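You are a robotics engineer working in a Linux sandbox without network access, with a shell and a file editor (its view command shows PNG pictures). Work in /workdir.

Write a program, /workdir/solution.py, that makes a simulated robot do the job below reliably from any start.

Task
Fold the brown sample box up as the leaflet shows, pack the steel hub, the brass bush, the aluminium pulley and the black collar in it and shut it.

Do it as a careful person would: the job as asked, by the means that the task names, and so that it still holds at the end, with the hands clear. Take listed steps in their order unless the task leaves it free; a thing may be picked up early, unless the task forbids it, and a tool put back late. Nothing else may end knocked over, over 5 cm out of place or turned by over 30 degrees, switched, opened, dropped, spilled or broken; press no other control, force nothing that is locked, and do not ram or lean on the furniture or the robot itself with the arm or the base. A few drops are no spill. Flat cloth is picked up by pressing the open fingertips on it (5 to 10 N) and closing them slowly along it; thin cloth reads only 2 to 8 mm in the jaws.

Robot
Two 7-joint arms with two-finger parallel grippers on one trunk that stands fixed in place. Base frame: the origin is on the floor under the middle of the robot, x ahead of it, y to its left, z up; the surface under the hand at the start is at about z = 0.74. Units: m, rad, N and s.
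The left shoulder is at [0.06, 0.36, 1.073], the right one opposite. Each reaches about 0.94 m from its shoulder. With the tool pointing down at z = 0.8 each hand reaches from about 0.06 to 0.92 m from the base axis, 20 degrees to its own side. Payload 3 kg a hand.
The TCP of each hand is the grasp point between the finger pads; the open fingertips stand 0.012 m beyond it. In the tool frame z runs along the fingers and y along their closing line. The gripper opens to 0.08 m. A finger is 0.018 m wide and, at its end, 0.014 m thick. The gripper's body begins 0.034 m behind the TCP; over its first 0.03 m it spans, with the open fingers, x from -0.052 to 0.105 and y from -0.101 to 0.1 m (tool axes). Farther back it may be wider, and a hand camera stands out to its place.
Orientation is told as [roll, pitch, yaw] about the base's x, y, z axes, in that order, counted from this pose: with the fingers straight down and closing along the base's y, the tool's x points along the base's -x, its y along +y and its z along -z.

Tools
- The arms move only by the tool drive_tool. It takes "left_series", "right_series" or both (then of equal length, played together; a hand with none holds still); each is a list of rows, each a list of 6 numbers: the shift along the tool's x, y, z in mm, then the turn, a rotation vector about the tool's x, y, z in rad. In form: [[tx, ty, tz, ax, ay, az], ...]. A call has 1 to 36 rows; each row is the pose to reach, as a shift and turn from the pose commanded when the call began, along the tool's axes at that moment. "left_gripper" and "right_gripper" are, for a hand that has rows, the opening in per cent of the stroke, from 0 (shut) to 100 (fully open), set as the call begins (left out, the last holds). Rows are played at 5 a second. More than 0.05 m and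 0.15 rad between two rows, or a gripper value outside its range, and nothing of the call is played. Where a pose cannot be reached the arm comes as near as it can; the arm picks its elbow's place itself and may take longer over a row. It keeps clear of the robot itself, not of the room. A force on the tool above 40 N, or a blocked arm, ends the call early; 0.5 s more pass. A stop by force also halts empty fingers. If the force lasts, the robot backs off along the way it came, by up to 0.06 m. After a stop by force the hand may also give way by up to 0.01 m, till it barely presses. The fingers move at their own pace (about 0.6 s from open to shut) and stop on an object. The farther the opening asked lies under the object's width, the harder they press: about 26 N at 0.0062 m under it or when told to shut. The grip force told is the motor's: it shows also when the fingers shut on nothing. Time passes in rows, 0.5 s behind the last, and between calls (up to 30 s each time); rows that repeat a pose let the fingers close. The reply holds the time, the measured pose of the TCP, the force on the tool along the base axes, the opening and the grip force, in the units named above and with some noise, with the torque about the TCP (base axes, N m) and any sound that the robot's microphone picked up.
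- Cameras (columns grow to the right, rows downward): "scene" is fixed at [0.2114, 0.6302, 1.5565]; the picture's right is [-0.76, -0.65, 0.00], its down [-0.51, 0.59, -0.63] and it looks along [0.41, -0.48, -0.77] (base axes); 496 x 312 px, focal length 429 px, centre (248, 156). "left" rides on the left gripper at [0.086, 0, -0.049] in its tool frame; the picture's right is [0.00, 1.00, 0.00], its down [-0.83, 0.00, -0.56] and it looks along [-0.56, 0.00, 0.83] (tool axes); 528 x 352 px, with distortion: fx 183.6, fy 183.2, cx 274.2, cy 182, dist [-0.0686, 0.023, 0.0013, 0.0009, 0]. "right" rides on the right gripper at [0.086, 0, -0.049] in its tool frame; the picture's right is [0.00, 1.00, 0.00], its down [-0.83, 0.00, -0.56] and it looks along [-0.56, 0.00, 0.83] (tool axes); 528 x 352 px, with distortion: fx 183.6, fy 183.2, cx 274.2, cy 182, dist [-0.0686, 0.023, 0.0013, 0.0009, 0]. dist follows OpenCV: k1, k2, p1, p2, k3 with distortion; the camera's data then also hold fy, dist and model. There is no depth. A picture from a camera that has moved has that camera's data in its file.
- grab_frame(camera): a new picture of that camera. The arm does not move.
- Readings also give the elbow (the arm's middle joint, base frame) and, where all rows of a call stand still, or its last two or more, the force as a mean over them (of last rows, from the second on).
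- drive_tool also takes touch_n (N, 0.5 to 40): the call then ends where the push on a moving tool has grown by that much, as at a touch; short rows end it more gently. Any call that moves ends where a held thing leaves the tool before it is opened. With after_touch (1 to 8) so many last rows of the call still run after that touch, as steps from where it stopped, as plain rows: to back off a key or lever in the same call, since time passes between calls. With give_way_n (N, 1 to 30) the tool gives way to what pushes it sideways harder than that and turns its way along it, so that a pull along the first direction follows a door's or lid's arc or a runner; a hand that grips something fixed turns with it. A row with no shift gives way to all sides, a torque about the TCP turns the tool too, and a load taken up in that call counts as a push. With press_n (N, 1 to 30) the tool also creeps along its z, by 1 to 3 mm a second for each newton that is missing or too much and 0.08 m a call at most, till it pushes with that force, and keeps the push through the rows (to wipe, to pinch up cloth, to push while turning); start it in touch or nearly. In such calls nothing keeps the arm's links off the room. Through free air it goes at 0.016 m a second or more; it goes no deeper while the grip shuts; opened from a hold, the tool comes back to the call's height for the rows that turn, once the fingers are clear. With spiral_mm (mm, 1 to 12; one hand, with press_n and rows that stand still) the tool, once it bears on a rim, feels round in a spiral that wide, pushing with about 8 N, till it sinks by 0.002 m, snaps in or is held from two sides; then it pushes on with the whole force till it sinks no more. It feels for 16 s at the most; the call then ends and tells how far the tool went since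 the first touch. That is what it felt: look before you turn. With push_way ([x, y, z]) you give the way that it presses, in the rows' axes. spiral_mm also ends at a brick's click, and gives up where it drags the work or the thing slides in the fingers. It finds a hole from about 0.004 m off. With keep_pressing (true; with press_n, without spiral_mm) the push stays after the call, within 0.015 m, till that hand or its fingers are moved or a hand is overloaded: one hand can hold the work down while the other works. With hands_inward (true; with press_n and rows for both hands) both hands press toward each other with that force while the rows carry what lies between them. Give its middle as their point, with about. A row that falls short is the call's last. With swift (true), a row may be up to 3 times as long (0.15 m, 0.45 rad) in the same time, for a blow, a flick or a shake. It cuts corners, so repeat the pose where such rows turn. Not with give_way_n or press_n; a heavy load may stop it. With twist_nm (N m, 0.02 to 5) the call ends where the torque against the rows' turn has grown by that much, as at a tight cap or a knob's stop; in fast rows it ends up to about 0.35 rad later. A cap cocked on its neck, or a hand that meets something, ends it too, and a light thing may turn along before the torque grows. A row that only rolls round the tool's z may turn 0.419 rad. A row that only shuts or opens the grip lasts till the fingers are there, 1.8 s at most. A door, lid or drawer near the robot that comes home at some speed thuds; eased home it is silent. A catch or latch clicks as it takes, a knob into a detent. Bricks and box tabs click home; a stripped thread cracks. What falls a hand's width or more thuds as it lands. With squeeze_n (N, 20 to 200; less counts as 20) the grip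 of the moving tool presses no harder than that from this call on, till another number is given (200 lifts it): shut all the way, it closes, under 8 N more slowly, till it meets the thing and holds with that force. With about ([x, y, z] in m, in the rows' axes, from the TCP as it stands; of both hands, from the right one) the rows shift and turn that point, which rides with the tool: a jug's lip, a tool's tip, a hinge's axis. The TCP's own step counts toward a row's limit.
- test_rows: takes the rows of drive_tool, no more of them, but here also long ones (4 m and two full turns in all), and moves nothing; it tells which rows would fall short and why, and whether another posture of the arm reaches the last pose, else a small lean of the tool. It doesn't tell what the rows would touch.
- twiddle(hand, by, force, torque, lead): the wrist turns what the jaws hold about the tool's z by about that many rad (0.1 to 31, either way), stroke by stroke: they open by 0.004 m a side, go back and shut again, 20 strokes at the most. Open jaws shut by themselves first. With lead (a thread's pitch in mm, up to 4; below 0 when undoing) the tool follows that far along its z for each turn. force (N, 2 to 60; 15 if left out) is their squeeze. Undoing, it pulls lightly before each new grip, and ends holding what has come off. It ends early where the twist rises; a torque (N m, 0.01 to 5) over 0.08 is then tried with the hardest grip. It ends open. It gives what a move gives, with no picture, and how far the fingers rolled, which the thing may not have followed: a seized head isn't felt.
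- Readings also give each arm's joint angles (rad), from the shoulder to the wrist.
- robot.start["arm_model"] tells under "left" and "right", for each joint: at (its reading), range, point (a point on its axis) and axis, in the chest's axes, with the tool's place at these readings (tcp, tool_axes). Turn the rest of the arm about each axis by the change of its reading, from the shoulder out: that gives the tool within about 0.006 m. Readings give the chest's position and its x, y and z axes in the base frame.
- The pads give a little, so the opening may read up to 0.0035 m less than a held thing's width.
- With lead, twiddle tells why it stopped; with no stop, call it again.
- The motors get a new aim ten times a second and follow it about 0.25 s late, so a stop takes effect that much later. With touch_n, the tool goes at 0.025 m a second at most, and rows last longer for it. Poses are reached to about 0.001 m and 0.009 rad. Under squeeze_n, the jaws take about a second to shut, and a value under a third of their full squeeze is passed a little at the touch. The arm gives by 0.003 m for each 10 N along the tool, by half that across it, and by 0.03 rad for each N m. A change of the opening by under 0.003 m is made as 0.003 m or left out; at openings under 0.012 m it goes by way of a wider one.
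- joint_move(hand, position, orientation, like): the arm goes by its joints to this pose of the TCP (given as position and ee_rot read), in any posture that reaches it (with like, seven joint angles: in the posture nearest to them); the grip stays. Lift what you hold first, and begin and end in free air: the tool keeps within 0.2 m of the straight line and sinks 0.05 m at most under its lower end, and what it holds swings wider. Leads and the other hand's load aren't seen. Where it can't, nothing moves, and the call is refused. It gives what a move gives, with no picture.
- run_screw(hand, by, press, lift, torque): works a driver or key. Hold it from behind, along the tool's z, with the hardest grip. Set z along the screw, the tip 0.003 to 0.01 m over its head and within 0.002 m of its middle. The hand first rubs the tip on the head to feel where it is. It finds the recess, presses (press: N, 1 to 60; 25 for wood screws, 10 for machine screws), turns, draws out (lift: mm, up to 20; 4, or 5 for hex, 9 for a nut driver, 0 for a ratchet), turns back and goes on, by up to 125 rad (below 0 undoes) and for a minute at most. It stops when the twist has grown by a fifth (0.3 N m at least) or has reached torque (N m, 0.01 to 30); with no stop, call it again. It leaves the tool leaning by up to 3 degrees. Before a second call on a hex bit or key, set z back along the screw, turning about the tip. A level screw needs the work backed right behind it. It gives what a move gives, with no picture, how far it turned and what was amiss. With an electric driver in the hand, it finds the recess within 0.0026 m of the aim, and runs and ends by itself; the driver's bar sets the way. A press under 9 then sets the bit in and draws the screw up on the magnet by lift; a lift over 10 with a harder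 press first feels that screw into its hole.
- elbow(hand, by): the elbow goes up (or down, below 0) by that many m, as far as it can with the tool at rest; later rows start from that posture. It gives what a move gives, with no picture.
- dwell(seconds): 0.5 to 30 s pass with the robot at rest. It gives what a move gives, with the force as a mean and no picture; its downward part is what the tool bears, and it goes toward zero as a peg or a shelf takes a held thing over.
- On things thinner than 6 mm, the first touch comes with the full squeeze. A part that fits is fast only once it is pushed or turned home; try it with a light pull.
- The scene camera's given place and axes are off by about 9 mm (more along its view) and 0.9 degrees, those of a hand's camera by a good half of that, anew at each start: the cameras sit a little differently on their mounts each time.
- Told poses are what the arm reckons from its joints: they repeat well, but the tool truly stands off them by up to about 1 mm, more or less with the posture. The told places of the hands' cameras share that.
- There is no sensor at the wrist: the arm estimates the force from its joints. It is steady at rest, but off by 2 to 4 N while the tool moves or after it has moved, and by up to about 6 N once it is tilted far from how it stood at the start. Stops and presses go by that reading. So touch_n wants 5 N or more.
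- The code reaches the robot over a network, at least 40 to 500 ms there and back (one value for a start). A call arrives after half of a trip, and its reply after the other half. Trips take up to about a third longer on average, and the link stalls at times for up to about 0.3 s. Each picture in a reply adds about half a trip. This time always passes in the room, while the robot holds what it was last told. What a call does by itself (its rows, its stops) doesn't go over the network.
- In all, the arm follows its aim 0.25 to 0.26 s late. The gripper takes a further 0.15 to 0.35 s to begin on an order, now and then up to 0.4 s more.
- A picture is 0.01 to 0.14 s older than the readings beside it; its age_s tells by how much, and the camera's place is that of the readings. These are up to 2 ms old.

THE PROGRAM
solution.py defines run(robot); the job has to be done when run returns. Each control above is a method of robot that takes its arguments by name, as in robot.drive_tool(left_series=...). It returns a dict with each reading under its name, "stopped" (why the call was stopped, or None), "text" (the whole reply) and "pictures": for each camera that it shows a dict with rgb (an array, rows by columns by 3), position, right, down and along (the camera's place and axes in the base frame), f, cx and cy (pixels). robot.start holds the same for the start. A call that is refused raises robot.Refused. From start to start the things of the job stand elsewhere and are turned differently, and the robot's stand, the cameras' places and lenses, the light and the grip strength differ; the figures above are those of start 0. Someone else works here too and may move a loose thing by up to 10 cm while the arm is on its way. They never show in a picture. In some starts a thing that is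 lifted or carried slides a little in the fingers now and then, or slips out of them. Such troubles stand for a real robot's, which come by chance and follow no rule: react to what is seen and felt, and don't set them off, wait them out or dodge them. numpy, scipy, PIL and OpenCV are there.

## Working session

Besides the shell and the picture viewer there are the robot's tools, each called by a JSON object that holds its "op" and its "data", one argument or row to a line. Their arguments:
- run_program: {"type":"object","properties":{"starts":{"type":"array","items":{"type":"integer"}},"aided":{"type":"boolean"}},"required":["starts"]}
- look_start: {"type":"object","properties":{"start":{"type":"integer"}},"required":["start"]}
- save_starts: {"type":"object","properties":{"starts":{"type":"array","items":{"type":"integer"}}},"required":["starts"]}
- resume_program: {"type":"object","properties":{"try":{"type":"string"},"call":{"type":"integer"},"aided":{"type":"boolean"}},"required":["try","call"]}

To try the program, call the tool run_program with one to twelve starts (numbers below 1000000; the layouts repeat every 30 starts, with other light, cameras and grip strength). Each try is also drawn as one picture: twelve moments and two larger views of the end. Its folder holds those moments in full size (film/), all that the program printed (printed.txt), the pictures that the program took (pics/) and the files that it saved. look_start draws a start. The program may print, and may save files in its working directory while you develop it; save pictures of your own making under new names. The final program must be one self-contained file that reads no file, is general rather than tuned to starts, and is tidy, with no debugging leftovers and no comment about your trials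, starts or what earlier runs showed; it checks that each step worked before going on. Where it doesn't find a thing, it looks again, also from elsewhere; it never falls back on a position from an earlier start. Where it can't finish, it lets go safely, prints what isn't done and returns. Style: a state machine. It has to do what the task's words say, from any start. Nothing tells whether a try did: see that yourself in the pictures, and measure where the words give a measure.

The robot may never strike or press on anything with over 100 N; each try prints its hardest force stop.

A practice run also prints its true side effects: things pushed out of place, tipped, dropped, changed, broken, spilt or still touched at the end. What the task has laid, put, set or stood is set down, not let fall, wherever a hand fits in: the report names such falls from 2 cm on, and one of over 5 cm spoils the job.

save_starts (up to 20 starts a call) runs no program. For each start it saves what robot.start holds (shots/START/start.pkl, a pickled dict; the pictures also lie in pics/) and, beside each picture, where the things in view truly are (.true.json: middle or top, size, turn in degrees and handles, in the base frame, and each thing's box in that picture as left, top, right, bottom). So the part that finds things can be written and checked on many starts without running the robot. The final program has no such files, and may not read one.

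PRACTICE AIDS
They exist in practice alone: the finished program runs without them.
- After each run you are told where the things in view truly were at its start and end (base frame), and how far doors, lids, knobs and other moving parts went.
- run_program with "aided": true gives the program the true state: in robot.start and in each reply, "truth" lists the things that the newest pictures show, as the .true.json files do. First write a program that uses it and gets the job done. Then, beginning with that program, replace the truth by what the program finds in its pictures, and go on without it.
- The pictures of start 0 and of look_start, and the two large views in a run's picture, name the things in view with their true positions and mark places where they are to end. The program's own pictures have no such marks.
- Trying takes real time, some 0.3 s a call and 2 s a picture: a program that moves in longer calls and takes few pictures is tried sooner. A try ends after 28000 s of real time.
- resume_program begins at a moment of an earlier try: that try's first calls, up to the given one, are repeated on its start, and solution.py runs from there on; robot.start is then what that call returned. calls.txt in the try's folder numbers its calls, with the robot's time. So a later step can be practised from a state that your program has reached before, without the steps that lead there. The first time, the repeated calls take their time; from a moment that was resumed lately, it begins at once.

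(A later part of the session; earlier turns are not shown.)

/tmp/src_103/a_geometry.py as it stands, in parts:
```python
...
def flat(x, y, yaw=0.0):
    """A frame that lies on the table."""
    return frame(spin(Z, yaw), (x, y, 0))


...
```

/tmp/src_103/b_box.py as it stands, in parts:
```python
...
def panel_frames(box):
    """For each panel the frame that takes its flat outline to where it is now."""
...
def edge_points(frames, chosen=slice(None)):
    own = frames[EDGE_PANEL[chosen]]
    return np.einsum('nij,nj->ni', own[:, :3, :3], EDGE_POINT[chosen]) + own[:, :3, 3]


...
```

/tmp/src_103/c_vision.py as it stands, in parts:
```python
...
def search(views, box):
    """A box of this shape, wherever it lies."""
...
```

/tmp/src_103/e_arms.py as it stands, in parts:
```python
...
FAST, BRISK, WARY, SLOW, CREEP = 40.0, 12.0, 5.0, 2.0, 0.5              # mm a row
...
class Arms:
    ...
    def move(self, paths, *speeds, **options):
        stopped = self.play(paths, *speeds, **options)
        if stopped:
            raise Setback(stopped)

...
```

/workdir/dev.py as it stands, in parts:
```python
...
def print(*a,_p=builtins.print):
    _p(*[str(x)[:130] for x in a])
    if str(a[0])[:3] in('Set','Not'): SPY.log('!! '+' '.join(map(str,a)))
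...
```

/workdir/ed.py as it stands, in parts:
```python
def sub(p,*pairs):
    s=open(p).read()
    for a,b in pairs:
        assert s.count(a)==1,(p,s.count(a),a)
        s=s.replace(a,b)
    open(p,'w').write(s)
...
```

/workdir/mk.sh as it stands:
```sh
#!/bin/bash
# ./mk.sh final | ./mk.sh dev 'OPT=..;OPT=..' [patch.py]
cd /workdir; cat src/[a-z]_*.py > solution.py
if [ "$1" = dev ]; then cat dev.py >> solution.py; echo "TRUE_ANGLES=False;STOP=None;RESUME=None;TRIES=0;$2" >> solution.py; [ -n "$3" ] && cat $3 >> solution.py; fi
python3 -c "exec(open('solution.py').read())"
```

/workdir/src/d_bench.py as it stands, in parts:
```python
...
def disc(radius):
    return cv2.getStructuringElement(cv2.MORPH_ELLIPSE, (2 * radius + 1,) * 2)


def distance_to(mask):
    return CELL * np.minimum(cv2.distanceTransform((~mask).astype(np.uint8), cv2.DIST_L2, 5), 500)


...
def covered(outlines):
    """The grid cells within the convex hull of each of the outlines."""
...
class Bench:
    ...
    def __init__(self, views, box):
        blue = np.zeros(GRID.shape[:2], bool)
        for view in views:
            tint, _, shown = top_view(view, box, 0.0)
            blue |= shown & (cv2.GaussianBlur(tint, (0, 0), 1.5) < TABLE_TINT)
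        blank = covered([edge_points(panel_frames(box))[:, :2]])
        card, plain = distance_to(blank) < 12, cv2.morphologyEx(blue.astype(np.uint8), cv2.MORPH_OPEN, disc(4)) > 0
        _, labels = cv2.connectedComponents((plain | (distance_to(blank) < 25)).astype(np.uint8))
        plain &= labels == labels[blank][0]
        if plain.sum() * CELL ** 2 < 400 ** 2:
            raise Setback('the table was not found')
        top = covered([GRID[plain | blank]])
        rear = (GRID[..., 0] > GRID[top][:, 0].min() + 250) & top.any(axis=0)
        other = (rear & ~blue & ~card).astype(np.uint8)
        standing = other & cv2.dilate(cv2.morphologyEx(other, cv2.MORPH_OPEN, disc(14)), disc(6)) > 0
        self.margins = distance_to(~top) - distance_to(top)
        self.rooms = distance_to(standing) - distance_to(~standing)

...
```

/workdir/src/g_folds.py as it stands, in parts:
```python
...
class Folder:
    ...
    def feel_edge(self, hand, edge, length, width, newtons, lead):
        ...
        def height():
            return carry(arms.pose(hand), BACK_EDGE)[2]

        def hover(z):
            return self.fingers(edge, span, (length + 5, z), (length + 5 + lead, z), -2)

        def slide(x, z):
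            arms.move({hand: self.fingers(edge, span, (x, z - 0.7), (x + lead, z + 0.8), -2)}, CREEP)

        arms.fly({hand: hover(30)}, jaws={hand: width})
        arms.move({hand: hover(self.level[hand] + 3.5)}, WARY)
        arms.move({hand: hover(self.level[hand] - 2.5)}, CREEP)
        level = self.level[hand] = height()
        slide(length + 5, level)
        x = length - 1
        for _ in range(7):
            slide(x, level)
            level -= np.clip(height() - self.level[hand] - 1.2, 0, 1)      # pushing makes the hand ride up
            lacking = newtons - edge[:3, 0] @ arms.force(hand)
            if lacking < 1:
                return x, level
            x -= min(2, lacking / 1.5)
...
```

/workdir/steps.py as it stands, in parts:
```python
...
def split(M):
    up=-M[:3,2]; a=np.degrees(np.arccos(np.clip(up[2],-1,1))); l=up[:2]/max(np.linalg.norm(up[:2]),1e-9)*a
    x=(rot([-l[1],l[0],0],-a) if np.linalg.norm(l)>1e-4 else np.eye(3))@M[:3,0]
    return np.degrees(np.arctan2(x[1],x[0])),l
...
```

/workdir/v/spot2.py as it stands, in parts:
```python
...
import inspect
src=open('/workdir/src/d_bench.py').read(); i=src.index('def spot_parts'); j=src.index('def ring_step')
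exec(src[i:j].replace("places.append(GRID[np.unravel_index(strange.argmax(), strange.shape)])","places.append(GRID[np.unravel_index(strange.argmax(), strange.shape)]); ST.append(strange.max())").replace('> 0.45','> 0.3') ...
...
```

View /tmp/d.png

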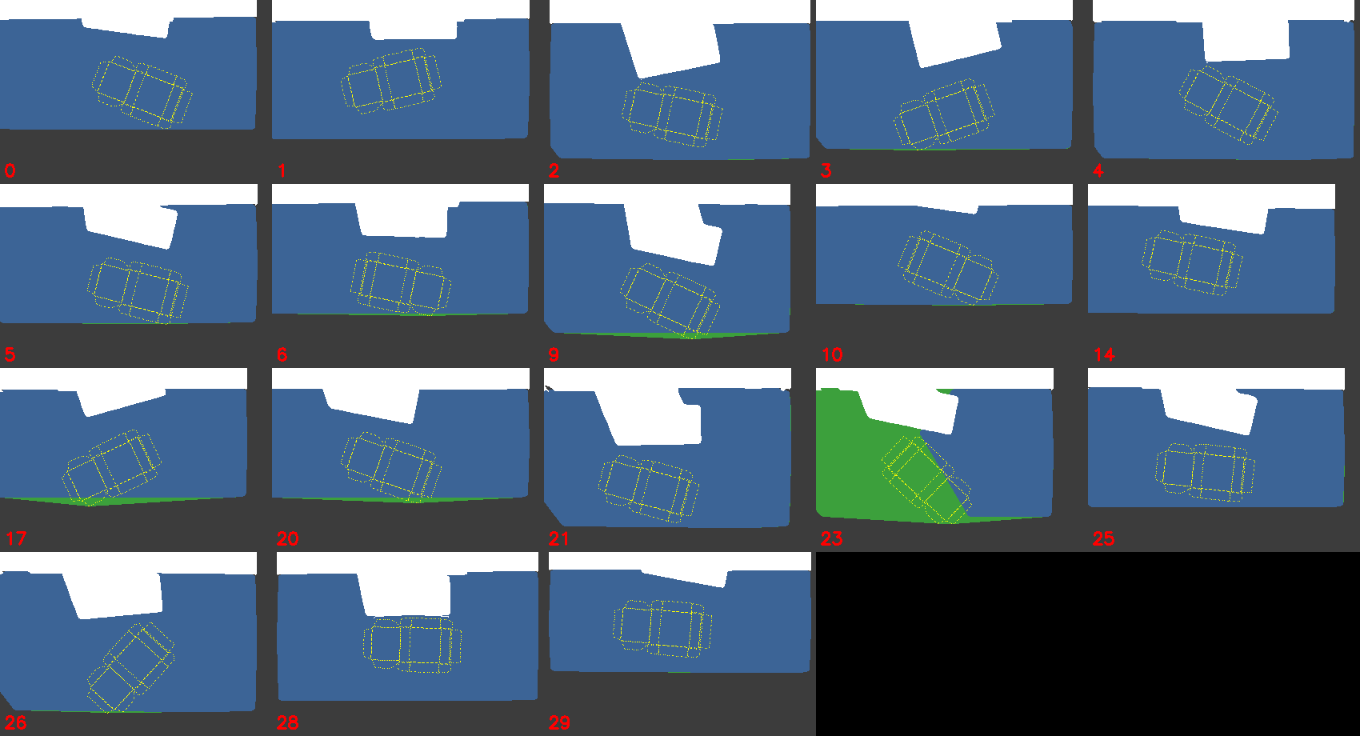

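```bash
cd /workdir; python3 - <<'E'
from ed import *
sub('src/d_bench.py',("""        blank = covered([edge_points(panel_frames(box))[:, :2]])
        card, plain = distance_to(blank) < 12, cv2.morphologyEx(blue.astype(np.uint8), cv2.MORPH_OPEN, disc(4)) > 0
        _, labels = cv2.connectedComponents((plain | (distance_to(blank) < 25)).astype(np.uint8))
        plain &= labels == labels[blank][0]
""","""        from_blank = distance_to(covered([edge_points(panel_frames(box))[:, :2]]))
        plain = cv2.morphologyEx(blue.astype(np.uint8), cv2.MORPH_OPEN, disc(4)) > 0
        _, labels = cv2.connectedComponents((plain | (from_blank < 25)).astype(np.uint8))
        plain &= labels == labels.flat[from_blank.argmin()]
"""),("GRID[plain | blank]","GRID[plain]"),("~blue & ~card","~blue & (from_blank >= 12)"))
E
python3 v/bench3.py; for s in 0 4; do echo "--- $s"; grep -B5 -A2 "passed its limit\|40 N\|force on" runs/103_start$s/trace.txt | sed -E 's/^([0-9]+) t[0-9]+ ([a-z_]+:[0-9]+\/)?/\1 /' | cut -c1-200; done; ./tr.sh 103_start4 "== fold_front" 75 150 | grep -v "rise:\|fly:"
```

```text
--- 0
381 press_home:1173 R(-2.6,-72.6,9.8)F(-1,5,16)w9.1g26 |  
382 press_home:1173 R(-2.6,-72.6,9.8)F(-2,2,23)w9.1g26 |  
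383 press_home:1173 R(-2.7,-72.5,9.7)F(-4,3,26)w9.1g26 | Top62 
384 press_home:1173 R(-2.8,-72.9,9.7)F(-2,7,28)w9.1g26 |  
385 press_home:1173 R(-2.6,-72.8,9.6)F(-3,4,29)w9.1g26 | Top63 In116 
386 press_front:1182 R(-2.5,-69.6,7.9)F(-1,1,0)w16.6g1 | F89 Top67 In104  STOP stopped in row 3 (right hand): the force on the tool passed its limit at 40 N (the readings are from after the
!! Setback while locking the inner wall: stopped in row 3 (right hand): the force on the tool passed its limit at 40 N (the readings are from after the stop); the commanded pose is now the measured on
387 withdraw:1344 R(-2.5,-69.7,9.1)F(-2,3,2)w48 | F88 Top56 In93 
388 withdraw:1345 R(-6.1,-81.1,76.9)F(-0,2,-1)w48 | Lf84 Rf84 F52 Top36 In65 
--- 4
149 slide:969 L(-145.5,-1.1,1.6)F(-4,2,2)w32 |  
150 slide:969 L(-145.0,-1.3,1.6)F(-8,2,2)w31 |  
151 slide:969 L(-144.7,-1.6,1.7)F(-9,2,2)w31 |  
152 slide:969 L(-144.7,-0.9,1.5)F(-12,2,4)w31 |  
153 slide:969 L(-144.8,-1.3,1.5)F(-14,3,7)w31 |  
154 lift_edge:1007 L(-146.3,-1.3,1.6)F(-1,3,1)w32 |   STOP stopped in row 3 (right hand): the force on the tool passed its limit at 40 N (the readings are from after the
!! Setback while folding the sides up: stopped in row 3 (right hand): the force on the tool passed its limit at 40 N (the readings are from after the stop); the commanded pose is now the measured one
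155 withdraw:1344 L(-146.5,-1.5,1.7)F(-1,2,2)w48 |  
156 withdraw:1345 L(-143.5,-2.5,71.4)F(-0,1,-1)w48 |  
# [293] == fold_front Ls81 Rs82 Lf86 Rf84 Lb85 Rb84
# [301] look err(0.2,0.3,0.2) fit0.92 F-0+1 Top0-4 Ls81+3 Rs82+2
303 set_sides:1053 L(-111.3,-0.5,36.2)F(-2,2,1)w70 R(110.2,-0.1,35.9)F(-1,-1,-2)w69
304 set_sides:1054 L(-99.9,-0.2,36.2)F(-3,2,1)w70 R(100.7,-0.0,36.0)F(0,-1,0)w69 | Ls85 Rs84 
305 set_sides:1055 L(-119.0,0.4,88.5)F(-1,1,-1)w70 R(119.1,-0.1,87.5)F(0,0,-0)w69
312 feel_edge:972 R(0.1,-195.5,2.6)F(-0,-2,-0)w80
313 feel_edge:973 R(-0.2,-195.2,0.6)F(-1,-5,10)w79
314 slide:969 R(-0.2,-195.1,0.7)F(-2,-3,5)w79
315 slide:969 R(0.1,-190.6,0.8)F(-3,-5,5)w79
316 slide:969 R(0.0,-190.3,0.7)F(-4,-10,7)w79
317 raise_front:1108 R(-1.4,-190.1,2.6)F(2,-11,10)w79
318 raise_front:1110 R(0.1,-154.0,68.1)F(1,-1,-0)w80
319 raise_front:1114 R(0.6,-154.1,59.9)F(0,-2,0)w80
320 raise_front:1120 R(-0.0,-128.5,64.0)F(-1,-2,-1)w80
321 wait:602
322 raise_front:1120 R(-0.5,-105.4,72.4)F(-1,-1,-1)w80
323 wait:602
324 raise_front:1122 R(0.4,-170.3,99.1)F(-1,-1,0)w80
# [328] look err(0.5,1.0,-0.1) fit0.78 F0-14
!! Setback while folding the front wall up: the front stands at -14 degrees
# [333] == fold_front Ls85 Rs84 Lf85 Rf84 Lb85 Rb84
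# [336] look err(-0.1,-0.1,0.1) fit0.92 F0+1 Top-0-3 Ls85+3 Rs84+2
338 set_sides:1053 L(-111.0,0.3,35.7)F(-1,2,1)w70 R(110.4,0.0,35.5)F(-1,-2,-0)w69
339 set_sides:1054 L(-99.8,0.1,35.8)F(0,-1,1)w70 R(100.7,0.3,35.6)F(-1,-2,-0)w69
340 set_sides:1055 L(-119.0,0.2,88.2)F(0,0,1)w70 R(119.2,0.1,87.3)F(0,-2,-2)w69
347 feel_edge:972 R(-0.4,-195.7,2.7)F(-1,-2,1)w80
348 feel_edge:973 R(-0.2,-195.2,0.5)F(-1,-5,12)w79
349 slide:969 R(-0.2,-195.1,0.7)F(-1,-3,5)w79
350 slide:969 R(-0.6,-190.5,0.7)F(-1,-7,6)w79
351 raise_front:1108 R(-1.0,-191.7,2.1)F(-0,-9,7)w79
352 raise_front:1110 R(-0.4,-156.1,67.7)F(-2,-2,-1)w80 | Top1 In1 
353 raise_front:1114 R(-0.5,-155.3,59.6)F(0,-2,-0)w80
354 raise_front:1120 R(-0.4,-129.1,63.6)F(1,-3,-1)w80
355 wait:602
356 raise_front:1120 R(-0.2,-105.6,71.7)F(1,-1,-2)w80
357 wait:602
358 raise_front:1122 R(-0.1,-170.5,98.5)F(1,-0,0)w80
# [362] look err(0.7,0.8,-0.1) fit0.78 F0-13
!! Setback while folding the front wall up: the front stands at -12 degrees
# [367] == fold_front Ls85 Rs84 Lf85 Rf84 Lb85 Rb84
# [370] look err(0.1,0.4,-0.2) fit0.93 F0+2 Top1-4 Ls85+3 Rs84+2
372 set_sides:1053 L(-111.4,0.6,35.8)F(-1,1,0)w70 R(110.6,-0.2,35.6)F(-0,-2,0)w69
373 set_sides:1054 L(-99.8,0.6,35.5)F(-4,-0,-0)w70 R(100.8,1.1,35.3)F(-0,-1,-1)w69
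374 set_sides:1055 L(-118.4,0.1,87.8)F(-1,2,-1)w70 R(119.5,0.7,87.6)F(-1,-2,-1)w69
381 feel_edge:972 R(0.9,-195.2,3.0)F(-2,-1,0)w80
382 feel_edge:973 R(1.0,-195.1,0.8)F(-2,-2,11)w79
383 slide:969 R(0.9,-195.0,1.2)F(-1,-1,4)w79
384 slide:969 R(0.8,-190.9,0.9)F(-1,-7,6)w79
385 slide:969 R(0.7,-190.6,0.9)F(-0,-9,6)w79
386 raise_front:1108 R(-1.2,-190.1,2.4)F(0,-7,9)w79 | F1 
387 raise_front:1110 R(-0.3,-156.5,67.2)F(1,-5,3)w80 | F25 Top25 In14 
388 raise_front:1114 R(0.1,-155.7,59.6)F(2,-5,1)w80 | F26 Top26 In12 
389 raise_front:1120 R(-0.5,-129.4,63.7)F(-0,-5,0)w80 | F27 Top51 B2 
390 wait:602
391 raise_front:1120 R(-1.5,-106.1,71.8)F(0,-4,-1)w80 | F58 Top32 In1 B6 
392 wait:602
393 raise_front:1122 R(-0.7,-170.2,98.1)F(0,-1,-0)w80 | F31 Top27 B-0 
# [397] look err(0.4,1.5,0.1) fit0.88 F31-0
# [397] == lock_front Ls85 Rs84 Lf85 Rf84 Lb85 Rb84 F31 Top27
# [400] look err(0.5,1.5,-0.0) fit0.89 F31+0
# [400] look err(0.6,1.5,0.0) fit0.80 F31-17
407 roll_front:1153 R(-0.6,-196.6,57.8)F(-0,-1,2)w48
```

```bash
cd /workdir; cat > v/front.py <<'E'
import glob,re,sys
for f in sorted(sum((glob.glob(f'/workdir/runs/{p}_*/trace.txt') for p in sys.argv[1:]),[])):
    st='';cur=[]
    for l in open(f):
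        m=re.search(r'== (\w+)',l)
        if m: st=m.group(1); cur=[]
        if st!='fold_front': continue
        w=re.search(r'R\(([-\d.]+),([-\d.]+),([-\d.]+)\)F\(([-\d]+),([-\d]+),([-\d]+)\)',l)
        if w and ('feel_edge' in l or 'slide' in l or 'raise_front' in l.split('/')[-1] and cur and len(cur)<9 and float(w.group(3))<5) and float(w.group(3))<5: cur.append(f"{float(w.group(2))+190:.1f}/{w.group(3)}:{w.group(5)},{w.group(6)}")
        m=re.search(r'look err\(([^)]*)\).* F(-?\d+)[-+]\d+$',l.strip())
        if m and cur: print(f.split('/')[-2].replace('_start','/'),'F'+m.group(2),' '.join(cur)); cur=[]
E
python3 v/front.py 101 103; grep -E "^14[0-8] " runs/103_start4/trace.txt | sed -E 's/^([0-9]+) t[0-9]+ ([a-z_]+:[0-9]+\/)?/\1 /' | cut -c1-130
```

```text
101/1 F30 -5.0/4.0:1,0 -5.2/0.5:1,8 -5.2/1.4:1,2 -0.8/1.3:-4,2 -0.3/1.1:-7,3 -0.2/1.1:-7,3 -0.3/2.3:-6,4
101/10 F31 -5.4/4.3:1,1 -5.2/0.4:-1,8 -5.3/0.9:-1,2 -1.1/0.9:-6,4 -1.0/0.9:-8,4 -0.8/2.1:-5,5
101/14 F31 -5.1/4.9:-2,-0 -4.3/0.7:-3,5 -4.4/1.4:-2,-0 -0.9/1.4:-7,-0 -0.7/1.4:-8,0 -0.1/2.7:-5,2
101/17 F28 -6.1/4.7:1,2 -6.2/0.8:1,4 -6.3/1.6:1,3 -0.7/1.3:-3,4 -0.1/1.4:-5,5 0.2/1.4:-8,7 0.3/2.5:-6,6
101/2 F30 -6.6/4.8:-0,1 -6.6/0.6:-0,8 -6.1/1.2:1,3 -1.0/1.3:-2,1 -0.5/1.4:-6,2 -0.6/1.2:-9,2 -0.3/2.6:-6,2
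101/20 F29 -4.9/0.8:0,5 -5.0/1.3:1,3 -0.3/2.0:-3,4 0.8/2.0:-8,6 0.3/2.7:-6,6
101/21 F30 -5.3/4.9:2,3 -5.3/0.9:-1,7 -5.2/1.2:1,2 -0.2/1.7:-1,3 0.0/1.9:-6,2 0.4/1.8:-9,6 0.1/2.6:-4,4
101/5 F30 -5.2/4.7:1,1 -5.6/0.8:0,8 -5.9/1.1:0,1 -0.7/1.5:-3,-0 -0.2/1.5:-6,1 -0.2/1.5:-8,1 -0.2/2.8:-8,2
101/6 F31 -4.7/0.7:-1,6 -4.7/1.3:0,1 -0.6/1.1:-6,5 -0.4/1.1:-8,5 -0.5/2.4:-6,4
101/9 F31 -4.2/4.1:1,-0 -4.2/0.6:-0,4 -4.3/1.3:0,1 -0.5/1.2:-5,1 -0.5/1.6:-9,3 -0.4/2.2:-7,2
103/0 F29 -5.8/3.4:3,-0 -5.6/0.1:0,7 -5.5/0.5:2,2 -0.8/0.4:-1,1 0.3/0.4:-6,4 0.4/0.4:-8,5 0.1/1.9:-7,5
103/1 F29 -6.8/4.1:0,2 -6.3/0.6:-1,8 -6.5/1.2:2,2 -1.5/1.2:-2,2 -0.9/1.2:-5,2 -0.2/1.2:-9,3 -0.6/2.4:-6,5
103/14 F31 -4.3/4.6:-2,-1 -4.3/0.8:-2,5 -4.6/1.4:-1,0 -0.8/1.3:-7,0 -0.3/2.4:-5,-0
103/20 F29 -5.7/4.7:-1,1 -5.9/1.2:-0,6 -5.9/1.6:0,4 -0.7/1.5:-3,4 0.4/1.5:-4,5 0.8/1.5:-8,5 0.5/2.9:-9,5
103/21 F31 -4.8/4.9:0,4 -5.1/0.8:1,7 -5.2/1.3:1,3 -0.8/1.6:-4,2 -0.3/1.6:-8,3 0.1/2.8:-6,3
103/25 F29 -6.4/4.3:-0,1 -6.3/0.5:-0,5 -6.2/1.2:1,1 -0.7/1.0:-3,3 0.0/1.1:-8,4 -0.3/2.4:-7,4
103/26 F30 -6.0/4.4:-0,2 -5.8/0.8:-1,8 -6.2/1.3:-0,2 -0.9/1.2:-3,1 -0.6/1.2:-6,2 -0.4/1.5:-7,2 -0.2/2.3:-9,5
103/28 F30 -6.0/0.9:-1,8 -5.7/1.5:0,4 -1.2/1.4:-3,5 -0.7/1.2:-6,4 -0.3/1.1:-8,7 0.0/2.6:-7,4
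103/29 F31 -5.3/3.4:-0,-0 -5.4/0.4:-4,7 -5.4/0.8:1,1 -1.0/0.9:-6,2 -0.7/0.9:-8,2 -0.7/2.0:-5,2
103/3 F30 -5.2/1.2:-1,7 -5.2/1.9:0,4 -0.3/2.1:-1,3 0.1/2.2:-4,3 0.2/2.0:-8,4 0.4/2.8:-7,4
103/4 F0 -5.5/2.6:-2,-0 -5.2/0.6:-5,10 -5.1/0.7:-3,5 -0.6/0.8:-5,5 -0.3/0.7:-10,7 -0.1/2.6:-11,10
103/4 F0 -5.7/2.7:-2,1 -5.2/0.5:-5,12 -5.1/0.7:-3,5 -0.5/0.7:-7,6 -1.7/2.1:-9,7
103/4 F31 -5.2/3.0:-1,0 -5.1/0.8:-2,11 -5.0/1.2:-1,4 -0.9/0.9:-7,6 -0.6/0.9:-9,6 -0.1/2.4:-7,9
140 press:734 R(42.2,-18.9,4.8)F(-4,-6,13)w56 |  
141 press:734 R(42.0,-19.0,4.7)F(-6,-8,20)w56 |  
142 press:734 R(42.1,-18.9,4.7)F(-6,-8,20)w56 |  
143 press:734 R(42.1,-19.0,4.6)F(-7,-9,22)w56 |  
144 fly:676 L(-152.1,-1.0,30.7)F(-0,1,-0)w32 |  
145 feel_edge:972 L(-151.6,-1.0,4.9)F(-0,2,-0)w32 |  
146 feel_edge:973 L(-151.5,-0.9,0.8)F(-1,3,6)w31 |  
147 slide:969 L(-151.8,-1.1,1.7)F(-2,0,0)w32 |  
148 slide:969 L(-146.0,-1.6,1.6)F(-1,2,5)w32 |  
```

```bash
cd /workdir; python3 - <<'E'
from ed import *
sub('src/g_folds.py',("""        arms.move({hand: hover(self.level[hand] - 2.5)}, CREEP)
        level = self.level[hand] = height()
""","""        sag = np.clip(0.7 * (self.level[hand] + 3.7 - height()), -0.5, 1.2)
        arms.move({hand: hover(self.level[hand] + sag - 2.5)}, CREEP)
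        self.level[hand] = height()
        level = self.level[hand] + sag
"""))
E
./mk.sh dev 'TRIES=4'; rm -rf /tmp/src_107; cp -r src /tmp/src_107
```

```text
(no output)
```

{"op": "run_program", "data": {
  "starts": [7,8,11,12,13,15,16,18,19,22,23,24],
  "aided": true
}}

```text
start 7: the program ran to its end; ended at 1526 s after 657 calls; force stops 0; side effects: none; picture: runs/107_start7/film.png
truly, at the start (base frame, m): brown sample box middle [0.508, 0.172, 0.741], turned -31.0 degrees; steel hub middle [0.37, -0.033, 0.75], turned -3.0 degrees; brown sample box inside top [0.509, 0.173, 0.743], turned -31.0 degrees; brass bush middle [0.427, -0.158, 0.75], turned -164.0 degrees; aluminium pulley middle [0.633, -0.004, 0.75], turned 61.0 degrees; black collar middle [0.651, -0.132, 0.748], turned -135.0 degrees; brown sample box right back ear middle [0.654, 0.202, 0.741], turned to 0.0 degrees (shut 90.0, open 0.0); brown sample box back wall middle [0.56, 0.259, 0.741], turned to -0.0 degrees (shut 90.0, open 0.0); brown sample box right side middle [0.604, 0.116, 0.741], turned to 0.0 degrees (shut 90.0, open 0.0); brown sample box right lid wing middle [0.696, 0.292, 0.741], turned to 0.0 degrees (shut 90.0, open 0.0); brown sample box lid middle [0.608, 0.341, 0.741], turned to 0.0 degrees (shut 90.0, open 0.0); brown sample box left back ear middle [0.464, 0.314, 0.741], turned to 0.0 degrees (shut 90.0, open 0.0); leaflet middle [0.893, 0.126, 0.873], turned -88.0 degrees; brown sample box right front ear middle [0.551, 0.028, 0.741], turned to -0.0 degrees (shut 90.0, open 0.0); brown sample box left lid wing middle [0.523, 0.395, 0.741], turned to 0.0 degrees (shut 90.0, open 0.0); brown sample box left side middle [0.413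, 0.228, 0.741], turned to 0.0 degrees (shut 90.0, open 0.0)
truly, at the end (base frame, m): brown sample box right lid wing middle [0.508, -0.156, 0.771], turned to 95.2 degrees (shut 90.0, open 0.0); brown sample box left lid wing middle [0.363, -0.085, 0.771], turned to 91.9 degrees (shut 90.0, open 0.0); brown sample box right side middle [0.512, -0.163, 0.766], turned to 89.3 degrees (shut 90.0, open 0.0); brown sample box left side middle [0.357, -0.086, 0.766], turned to 89.3 degrees (shut 90.0, open 0.0); brown sample box lid middle [0.438, -0.118, 0.789], turned to 92.9 degrees (shut 90.0, open 0.0); brown sample box back wall middle [0.469, -0.055, 0.766], turned to 87.4 degrees (shut 90.0, open 0.0); brown sample box wall top middle [0.402, -0.19, 0.79], turned to 79.8 degrees (shut 90.0, open 0.0); brown sample box inner wall middle [0.403, -0.187, 0.767], turned to 99.2 degrees (shut 90.0, open 0.0); brown sample box front wall middle [0.4, -0.193, 0.766], turned to 89.5 degrees (shut 90.0, open 0.0); leaflet middle [0.893, 0.126, 0.873], turned -88.0 degrees
truly, parts that move: brown sample box right back ear turns from 90 (shut) to 0 (open) degrees: 0 at the start, -16.7 to 142.5 on the way, 89.4 at the end; brown sample box back wall turns from 90 (shut) to 0 (open) degrees: -0 at the start, -0.5 to 90.5 on the way, 87.4 at the end; brown sample box right side turns from 90 (shut) to 0 (open) degrees: 0 at the start, 0 to 143.6 on the way, 89.3 at the end; brown sample box right lid wing turns from 90 (shut) to 0 (open) degrees: 0 at the start, 0 to 159.6 on the way, 95.2 at the end; brown sample box lid turns from 90 (shut) to 0 (open) degrees: 0 at the start, -0.3 to 92.9 on the way, 92.9 at the end; brown sample box left back ear turns from 90 (shut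) to 0 (open) degrees: 0 at the start, -18.2 to 141.8 on the way, 89.4 at the end; brown sample box right front ear turns from 90 (shut) to 0 (open) degrees: -0 at the start, -16.4 to 140.1 on the way, 89.6 at the end; brown sample box left lid wing turns from 90 (shut) to 0 (open) degrees: 0 at the start, 0 to 154.3 on the way, 91.9 at the end
Setback while laying the blank ready: stopped in row 7 (right hand): the held thing left the tool; the commanded pose is now the m
The box is folded, packed and shut.
[657] end Ls89 Rs89 Lf90 Rf90 Lb89 Rb89 F90 Top80 In99 B87 Lid93 Lw92 Rw95 Fl87 clicks2 [ 36.6 -27.2  13. ] [35.1 32.3 13. ] [-35.

start 8: the program ran to its end; ended at 1926 s after 795 calls; force stops 0; side effects: none; picture: runs/107_start8/film.png
truly, at the start (base frame, m): brown sample box middle [0.515, 0.23, 0.741], turned -14.0 degrees; steel hub middle [0.421, -0.121, 0.75], turned 141.0 degrees; brown sample box inside top [0.515, 0.232, 0.743], turned -14.0 degrees; brass bush middle [0.671, 0.089, 0.75], turned 161.0 degrees; aluminium pulley middle [0.641, -0.01, 0.75], turned 142.0 degrees; black collar middle [0.403, -0.023, 0.748], turned 111.0 degrees; brown sample box back wall middle [0.54, 0.328, 0.741], turned to -0.0 degrees (shut 90.0, open 0.0); brown sample box left side middle [0.408, 0.258, 0.741], turned to 0.0 degrees (shut 90.0, open 0.0); brown sample box right side middle [0.622, 0.203, 0.741], turned to 0.0 degrees (shut 90.0, open 0.0); brown sample box left back ear middle [0.432, 0.355, 0.741], turned to 0.0 degrees (shut 90.0, open 0.0); brown sample box right back ear middle [0.647, 0.301, 0.741], turned to 0.0 degrees (shut 90.0, open 0.0); brown sample box front wall middle [0.49, 0.133, 0.741], turned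 to -0.0 degrees (shut 90.0, open 0.0); brown sample box lid middle [0.563, 0.421, 0.741], turned to 0.0 degrees (shut 90.0, open 0.0); brown sample box wall top middle [0.483, 0.106, 0.741], turned to -0.0 degrees (shut 90.0, open 0.0); brown sample box left front ear middle [0.383, 0.158, 0.741], turned to -0.0 degrees (shut 90.0, open 0.0); brown sample box right front ear middle [0.597, 0.104, 0.741], turned to -0.0 degrees (shut 90.0, open 0.0)
truly, at the end (base frame, m): brown sample box right lid wing middle [0.506, -0.158, 0.77], turned to 93.5 degrees (shut 90.0, open 0.0); brown sample box right side middle [0.51, -0.164, 0.766], turned to 89.3 degrees (shut 90.0, open 0.0); brown sample box left lid wing middle [0.363, -0.082, 0.77], turned to 92.7 degrees (shut 90.0, open 0.0); brown sample box left side middle [0.356, -0.083, 0.766], turned to 89.3 degrees (shut 90.0, open 0.0); brown sample box lid middle [0.436, -0.117, 0.789], turned to 93.2 degrees (shut 90.0, open 0.0); brown sample box wall top middle [0.399, -0.189, 0.79], turned to 80.2 degrees (shut 90.0, open 0.0); brown sample box back wall middle [0.469, -0.055, 0.766], turned to 87.4 degrees (shut 90.0, open 0.0); brown sample box inner wall middle [0.4, -0.186, 0.767], turned to 98.8 degrees (shut 90.0, open 0.0); brown sample box front wall middle [0.397, -0.192, 0.766], turned to 89.5 degrees (shut 90.0, open 0.0)
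truly, parts that move: brown sample box back wall turns from 90 (shut) to 0 (open) degrees: -0 at the start, -0.8 to 90.5 on the way, 87.4 at the end; brown sample box left side turns from 90 (shut) to 0 (open) degrees: 0 at the start, 0 to 144.2 on the way, 89.3 at the end; brown sample box right side turns from 90 (shut) to 0 (open) degrees: 0 at the start, 0 to 141.9 on the way, 89.3 at the end; brown sample box left back ear turns from 90 (shut) to 0 (open) degrees: 0 at the start, -18.2 to 142.6 on the way, 89.4 at the end; brown sample box right back ear turns from 90 (shut) to 0 (open) degrees: 0 at the start, -12.3 to 142.3 on the way, 89.4 at the end; brown sample box front wall turns from 90 (shut) to 0 (open) degrees: -0 at the start, -0.4 to 91.4 on the way, 89.5 at the end; brown sample box lid turns from 90 (shut) to 0 (open) degrees: 0 at the start, -0.3 to 93.2 on the way, 93.2 at the end; brown sample box wall top turns from 90 (shut) to 0 (open) degrees: -0 at the start, -0.5 to 80.2 on the way, 80.2 at the end
Setback while folding the front wall up: the front stands at -13 degrees
Setback while shutting the lid: the lid stands at 84 degrees
Setback while shutting the lid: the lid stands at 82 degrees
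Setback while shutting the lid: the lid stands at 84 degrees
Setback while shutting the lid: the lid stands at 84 degrees
Not done: shutting the lid
[795] end Ls89 Rs89 Lf90 Rf90 Lb89 Rb89 F90 Top80 In99 B87 Lid93 Lw93 Rw94 Fl86 clicks2 [-34.6  28.1  13. ] [ 38.  -28.7  13. ] [-

start 11: the program ran to its end; ended at 1564 s after 648 calls; force stops 0; side effects: none; picture: runs/107_start11/film.png
truly, at the start (base frame, m): brown sample box middle [0.512, 0.12, 0.741], turned 34.0 degrees; steel hub middle [0.472, -0.089, 0.75], turned 9.0 degrees; brown sample box inside top [0.511, 0.122, 0.743], turned 34.0 degrees; brass bush middle [0.589, -0.253, 0.75], turned -46.0 degrees; aluminium pulley middle [0.738, -0.125, 0.75], turned 130.0 degrees; black collar middle [0.629, -0.119, 0.748], turned -82.0 degrees; brown sample box right front ear middle [0.66, 0.097, 0.741], turned to -0.0 degrees (shut 90.0, open 0.0); brown sample box right side middle [0.603, 0.182, 0.741], turned to 0.0 degrees (shut 90.0, open 0.0); leaflet middle [0.9, 0.237, 0.873], turned -107.0 degrees; brown sample box front wall middle [0.568, 0.037, 0.741], turned to -0.0 degrees (shut 90.0, open 0.0); brown sample box wall top middle [0.583, 0.014, 0.741], turned to -0.0 degrees (shut 90.0, open 0.0); brown sample box right back ear middle [0.548, 0.265, 0.741], turned to 0.0 degrees (shut 90.0, open 0.0); brown sample box inner wall middle [0.598, -0.009, 0.741], turned to -0.0 degrees (shut 90.0, open 0.0); brown sample box back wall middle [0.455, 0.204, 0.741], turned to -0.0 degrees (shut 90.0, open 0.0); brown sample box left front ear middle [0.477, -0.026, 0.741], turned to -0.0 degrees (shut 90.0, open 0.0); brown sample box left side middle [0.42, 0.059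, 0.741], turned to 0.0 degrees (shut 90.0, open 0.0)
truly, at the end (base frame, m): brown sample box left lid wing middle [0.412, -0.099, 0.771], turned to 91.9 degrees (shut 90.0, open 0.0); brown sample box right lid wing middle [0.555, -0.176, 0.771], turned to 93.9 degrees (shut 90.0, open 0.0); brown sample box left side middle [0.406, -0.1, 0.766], turned to 89.2 degrees (shut 90.0, open 0.0); brown sample box right side middle [0.559, -0.182, 0.766], turned to 89.2 degrees (shut 90.0, open 0.0); brown sample box lid middle [0.485, -0.135, 0.789], turned to 92.7 degrees (shut 90.0, open 0.0); brown sample box back wall middle [0.519, -0.073, 0.766], turned to 87.4 degrees (shut 90.0, open 0.0); brown sample box wall top middle [0.447, -0.206, 0.79], turned to 77.2 degrees (shut 90.0, open 0.0); brown sample box inner wall middle [0.449, -0.203, 0.767], turned to 101.7 degrees (shut 90.0, open 0.0); brown sample box front wall middle [0.446, -0.209, 0.766], turned to 89.6 degrees (shut 90.0, open 0.0)
truly, parts that move: brown sample box right front ear turns from 90 (shut) to 0 (open) degrees: -0 at the start, -13.6 to 141.5 on the way, 89.6 at the end; brown sample box right side turns from 90 (shut) to 0 (open) degrees: 0 at the start, 0 to 142.7 on the way, 89.2 at the end; brown sample box front wall turns from 90 (shut) to 0 (open) degrees: -0 at the start, -0 to 91.6 on the way, 89.6 at the end; brown sample box wall top turns from 90 (shut) to 0 (open) degrees: -0 at the start, -0.2 to 79.5 on the way, 77.2 at the end; brown sample box right back ear turns from 90 (shut) to 0 (open) degrees: 0 at the start, -13.9 to 143.3 on the way, 89.6 at the end; brown sample box inner wall turns from 90 (shut) to 0 (open) degrees: -0 at the start, -0 to 118.6 on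 the way, 101.7 at the end; brown sample box back wall turns from 90 (shut) to 0 (open) degrees: -0 at the start, -0.9 to 90.5 on the way, 87.4 at the end; brown sample box left front ear turns from 90 (shut) to 0 (open) degrees: -0 at the start, -14.2 to 145.6 on the way, 89.6 at the end
The box is folded, packed and shut.
[648] end Ls89 Rs89 Lf90 Rf90 Lb90 Rb90 F90 Top77 In102 B87 Lid93 Lw92 Rw94 Fl87 clicks2 [ 35.8 -28.3  13. ] [-37.6  29.9  13. ] [

start 12: the program ran to its end; ended at 1626 s after 635 calls; force stops 0; side effects: none; picture: runs/107_start12/film.png
truly, at the start (base frame, m): brown sample box middle [0.564, 0.275, 0.741], turned 16.0 degrees; steel hub middle [0.447, -0.002, 0.75], turned 34.0 degrees; brown sample box inside top [0.564, 0.276, 0.743], turned 16.0 degrees; brass bush middle [0.623, -0.124, 0.75], turned -63.0 degrees; aluminium pulley middle [0.554, 0.001, 0.75], turned -21.0 degrees; black collar middle [0.766, -0.066, 0.748], turned 54.0 degrees; brown sample box front wall middle [0.593, 0.178, 0.741], turned to -0.0 degrees (shut 90.0, open 0.0); brown sample box wall top middle [0.6, 0.152, 0.741], turned to -0.0 degrees (shut 90.0, open 0.0); brown sample box right side middle [0.67, 0.306, 0.741], turned to 0.0 degrees (shut 90.0, open 0.0); brown sample box left side middle [0.458, 0.244, 0.741], turned to 0.0 degrees (shut 90.0, open 0.0); brown sample box inner wall middle [0.608, 0.126, 0.741], turned to 0.0 degrees (shut 90.0, open 0.0); brown sample box back wall middle [0.536, 0.371, 0.741], turned to -0.0 degrees (shut 90.0, open 0.0); brown sample box right front ear middle [0.699, 0.208, 0.741], turned to -0.0 degrees (shut 90.0, open 0.0); brown sample box left front ear middle [0.487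, 0.145, 0.741], turned to -0.0 degrees (shut 90.0, open 0.0); brown sample box right back ear middle [0.642, 0.402, 0.741], turned to 0.0 degrees (shut 90.0, open 0.0); brown sample box left back ear middle [0.43, 0.34, 0.741], turned to 0.0 degrees (shut 90.0, open 0.0)
truly, at the end (base frame, m): brown sample box right lid wing middle [0.562, -0.16, 0.77], turned to 95.0 degrees (shut 90.0, open 0.0); brown sample box left lid wing middle [0.415, -0.092, 0.77], turned to 91.0 degrees (shut 90.0, open 0.0); brown sample box right side middle [0.566, -0.166, 0.766], turned to 89.4 degrees (shut 90.0, open 0.0); brown sample box left side middle [0.408, -0.093, 0.766], turned to 89.4 degrees (shut 90.0, open 0.0); brown sample box lid middle [0.49, -0.123, 0.788], turned to 93.6 degrees (shut 90.0, open 0.0); brown sample box back wall middle [0.52, -0.059, 0.766], turned to 87.5 degrees (shut 90.0, open 0.0); brown sample box wall top middle [0.456, -0.197, 0.79], turned to 78.1 degrees (shut 90.0, open 0.0); brown sample box inner wall middle [0.458, -0.193, 0.767], turned to 100.8 degrees (shut 90.0, open 0.0); brown sample box front wall middle [0.455, -0.2, 0.766], turned to 89.5 degrees (shut 90.0, open 0.0)
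truly, parts that move: brown sample box front wall turns from 90 (shut) to 0 (open) degrees: -0 at the start, -0 to 91.8 on the way, 89.5 at the end; brown sample box wall top turns from 90 (shut) to 0 (open) degrees: -0 at the start, -0.2 to 79.3 on the way, 78.1 at the end; brown sample box right side turns from 90 (shut) to 0 (open) degrees: 0 at the start, 0 to 143.3 on the way, 89.4 at the end; brown sample box left side turns from 90 (shut) to 0 (open) degrees: 0 at the start, 0 to 142.3 on the way, 89.4 at the end; brown sample box inner wall turns from 90 (shut) to 0 (open) degrees: 0 at the start, 0 to 118.4 on the way, 100.8 at the end; brown sample box back wall turns from 90 (shut) to 0 (open) degrees: -0 at the start, -1 to 90.5 on the way, 87.5 at the end; brown sample box right front ear turns from 90 (shut) to 0 (open) degrees: -0 at the start, -15 to 142.2 on the way, 89.6 at the end; brown sample box left front ear turns from 90 (shut) to 0 (open) degrees: -0 at the start, -12.8 to 144.1 on the way, 89.6 at the end
The box is folded, packed and shut.
[635] end Ls89 Rs89 Lf90 Rf90 Lb89 Rb89 F90 Top78 In101 B88 Lid94 Lw91 Rw95 Fl86 clicks2 [ 35.4 -27.   13. ] [-38.9  31.2  13. ] [

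start 13: the program ran to its end; ended at 1527 s after 618 calls; force stops 0; side effects: none; picture: runs/107_start13/film.png
truly, at the start (base frame, m): brown sample box middle [0.508, 0.151, 0.741], turned 0.0 degrees; steel hub middle [0.575, -0.122, 0.75], turned 137.0 degrees; brown sample box inside top [0.508, 0.153, 0.743], turned 0.0 degrees; brass bush middle [0.431, -0.043, 0.75], turned -177.0 degrees; aluminium pulley middle [0.55, -0.251, 0.75], turned -21.0 degrees; black collar middle [0.46, -0.185, 0.748], turned 71.0 degrees; brown sample box back wall middle [0.508, 0.252, 0.741], turned to -0.0 degrees (shut 90.0, open 0.0); brown sample box right back ear middle [0.618, 0.252, 0.741], turned to 0.0 degrees (shut 90.0, open 0.0); brown sample box right side middle [0.619, 0.152, 0.741], turned to 0.0 degrees (shut 90.0, open 0.0); brown sample box lid middle [0.508, 0.348, 0.741], turned to 0.0 degrees (shut 90.0, open 0.0); brown sample box right lid wing middle [0.608, 0.351, 0.741], turned to 0.0 degrees (shut 90.0, open 0.0); brown sample box left back ear middle [0.398, 0.251, 0.741], turned to 0.0 degrees (shut 90.0, open 0.0); brown sample box left side middle [0.398, 0.151, 0.741], turned to 0.0 degrees (shut 90.0, open 0.0); brown sample box left lid wing middle [0.407, 0.35, 0.741], turned to 0.0 degrees (shut 90.0, open 0.0); brown sample box front wall middle [0.509, 0.051, 0.741], turned to -0.0 degrees (shut 90.0, open 0.0); brown sample box right front ear middle [0.619, 0.049, 0.741], turned to -0.0 degrees (shut 90.0, open 0.0)
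truly, at the end (base frame, m): brown sample box left lid wing middle [0.359, -0.085, 0.771], turned to 90.5 degrees (shut 90.0, open 0.0); brown sample box right lid wing middle [0.504, -0.157, 0.771], turned to 94.7 degrees (shut 90.0, open 0.0); brown sample box right side middle [0.509, -0.162, 0.766], turned to 89.2 degrees (shut 90.0, open 0.0); brown sample box left side middle [0.353, -0.085, 0.766], turned to 89.2 degrees (shut 90.0, open 0.0); brown sample box lid middle [0.433, -0.119, 0.789], turned to 91.1 degrees (shut 90.0, open 0.0); brown sample box back wall middle [0.465, -0.055, 0.766], turned to 89.3 degrees (shut 90.0, open 0.0); brown sample box wall top middle [0.398, -0.19, 0.79], turned to 79.5 degrees (shut 90.0, open 0.0); brown sample box inner wall middle [0.4, -0.186, 0.767], turned to 99.5 degrees (shut 90.0, open 0.0); brown sample box front wall middle [0.397, -0.193, 0.766], turned to 89.5 degrees (shut 90.0, open 0.0)
truly, parts that move: brown sample box back wall turns from 90 (shut) to 0 (open) degrees: -0 at the start, -0.9 to 90.6 on the way, 89.3 at the end; brown sample box right back ear turns from 90 (shut) to 0 (open) degrees: 0 at the start, -16.3 to 142.3 on the way, 89.5 at the end; brown sample box right side turns from 90 (shut) to 0 (open) degrees: 0 at the start, 0 to 143.4 on the way, 89.2 at the end; brown sample box lid turns from 90 (shut) to 0 (open) degrees: 0 at the start, -0.3 to 91.1 on the way, 91.1 at the end; brown sample box right lid wing turns from 90 (shut) to 0 (open) degrees: 0 at the start, 0 to 158.7 on the way, 94.7 at the end; brown sample box left back ear turns from 90 (shut) to 0 (open) degrees: 0 at the start, -16.5 to 142 on the way, 89.5 at the end; brown sample box left side turns from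 90 (shut) to 0 (open) degrees: 0 at the start, 0 to 143.5 on the way, 89.2 at the end; brown sample box left lid wing turns from 90 (shut) to 0 (open) degrees: 0 at the start, 0 to 151.9 on the way, 90.5 at the end
The box is folded, packed and shut.
[618] end Ls89 Rs89 Lf90 Rf90 Lb90 Rb90 F90 Top80 In100 B89 Lid91 Lw90 Rw95 Fl89 clicks2 [ 36.5 -25.8  13. ] [36.3 28.8 13. ] [-32

start 15: the program ran to its end; ended at 1715 s after 697 calls; force stops 0; side effects: none; picture: runs/107_start15/film.png
truly, at the start (base frame, m): brown sample box middle [0.517, 0.114, 0.741], turned -11.0 degrees; steel hub middle [0.611, -0.194, 0.75], turned 55.0 degrees; brown sample box inside top [0.518, 0.116, 0.743], turned -11.0 degrees; brass bush middle [0.686, 0.013, 0.75], turned -129.0 degrees; aluminium pulley middle [0.468, -0.209, 0.75], turned 175.0 degrees; black collar middle [0.622, -0.093, 0.748], turned -134.0 degrees; brown sample box right back ear middle [0.645, 0.191, 0.741], turned to 0.0 degrees (shut 90.0, open 0.0); brown sample box back wall middle [0.537, 0.213, 0.741], turned to -0.0 degrees (shut 90.0, open 0.0); brown sample box right side middle [0.626, 0.093, 0.741], turned to 0.0 degrees (shut 90.0, open 0.0); brown sample box right lid wing middle [0.655, 0.29, 0.741], turned to 0.0 degrees (shut 90.0, open 0.0); brown sample box lid middle [0.556, 0.307, 0.741], turned to 0.0 degrees (shut 90.0, open 0.0); leaflet middle [0.857, 0.298, 0.873], turned -106.0 degrees; brown sample box inner wall middle [0.487, -0.038, 0.741], turned to 0.0 degrees (shut 90.0, open 0.0); brown sample box right front ear middle [0.606, -0.008, 0.741], turned to -0.0 degrees (shut 90.0, open 0.0); brown sample box left back ear middle [0.429, 0.234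, 0.741], turned to 0.0 degrees (shut 90.0, open 0.0); brown sample box wall top middle [0.492, -0.011, 0.741], turned to -0.0 degrees (shut 90.0, open 0.0)
truly, at the end (base frame, m): brown sample box left lid wing middle [0.412, -0.074, 0.771], turned to 92.8 degrees (shut 90.0, open 0.0); brown sample box right lid wing middle [0.562, -0.134, 0.771], turned to 95.4 degrees (shut 90.0, open 0.0); brown sample box left side middle [0.405, -0.075, 0.766], turned to 89.2 degrees (shut 90.0, open 0.0); brown sample box right side middle [0.567, -0.139, 0.766], turned to 89.2 degrees (shut 90.0, open 0.0); brown sample box lid middle [0.488, -0.101, 0.789], turned to 92.0 degrees (shut 90.0, open 0.0); brown sample box back wall middle [0.515, -0.035, 0.766], turned to 88.4 degrees (shut 90.0, open 0.0); brown sample box wall top middle [0.459, -0.175, 0.79], turned to 77.3 degrees (shut 90.0, open 0.0); brown sample box inner wall middle [0.46, -0.172, 0.767], turned to 101.7 degrees (shut 90.0, open 0.0); brown sample box front wall middle [0.458, -0.179, 0.766], turned to 89.6 degrees (shut 90.0, open 0.0)
truly, parts that move: brown sample box right back ear turns from 90 (shut) to 0 (open) degrees: 0 at the start, -15.8 to 142.1 on the way, 89.5 at the end; brown sample box back wall turns from 90 (shut) to 0 (open) degrees: -0 at the start, -0.8 to 90.5 on the way, 88.4 at the end; brown sample box right side turns from 90 (shut) to 0 (open) degrees: 0 at the start, 0 to 143.3 on the way, 89.2 at the end; brown sample box right lid wing turns from 90 (shut) to 0 (open) degrees: 0 at the start, 0 to 159.8 on the way, 95.4 at the end; brown sample box lid turns from 90 (shut) to 0 (open) degrees: 0 at the start, -0.3 to 92 on the way, 92 at the end; brown sample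 box inner wall turns from 90 (shut) to 0 (open) degrees: 0 at the start, 0 to 120.1 on the way, 101.7 at the end; brown sample box right front ear turns from 90 (shut) to 0 (open) degrees: -0 at the start, -15 to 140.8 on the way, 89.6 at the end; brown sample box left back ear turns from 90 (shut) to 0 (open) degrees: 0 at the start, -13 to 141.1 on the way, 89.5 at the end
The box is folded, packed and shut.
[697] end Ls89 Rs89 Lf90 Rf90 Lb90 Rb90 F90 Top77 In102 B88 Lid92 Lw93 Rw95 Fl88 clicks2 [ 35. -28.  13.] [-40.   30.4  13. ] [-34

start 16: the program ran to its end; ended at 1548 s after 696 calls; force stops 0; side effects: brass bush was let fall 4 cm into its place; picture: runs/107_start16/film.png
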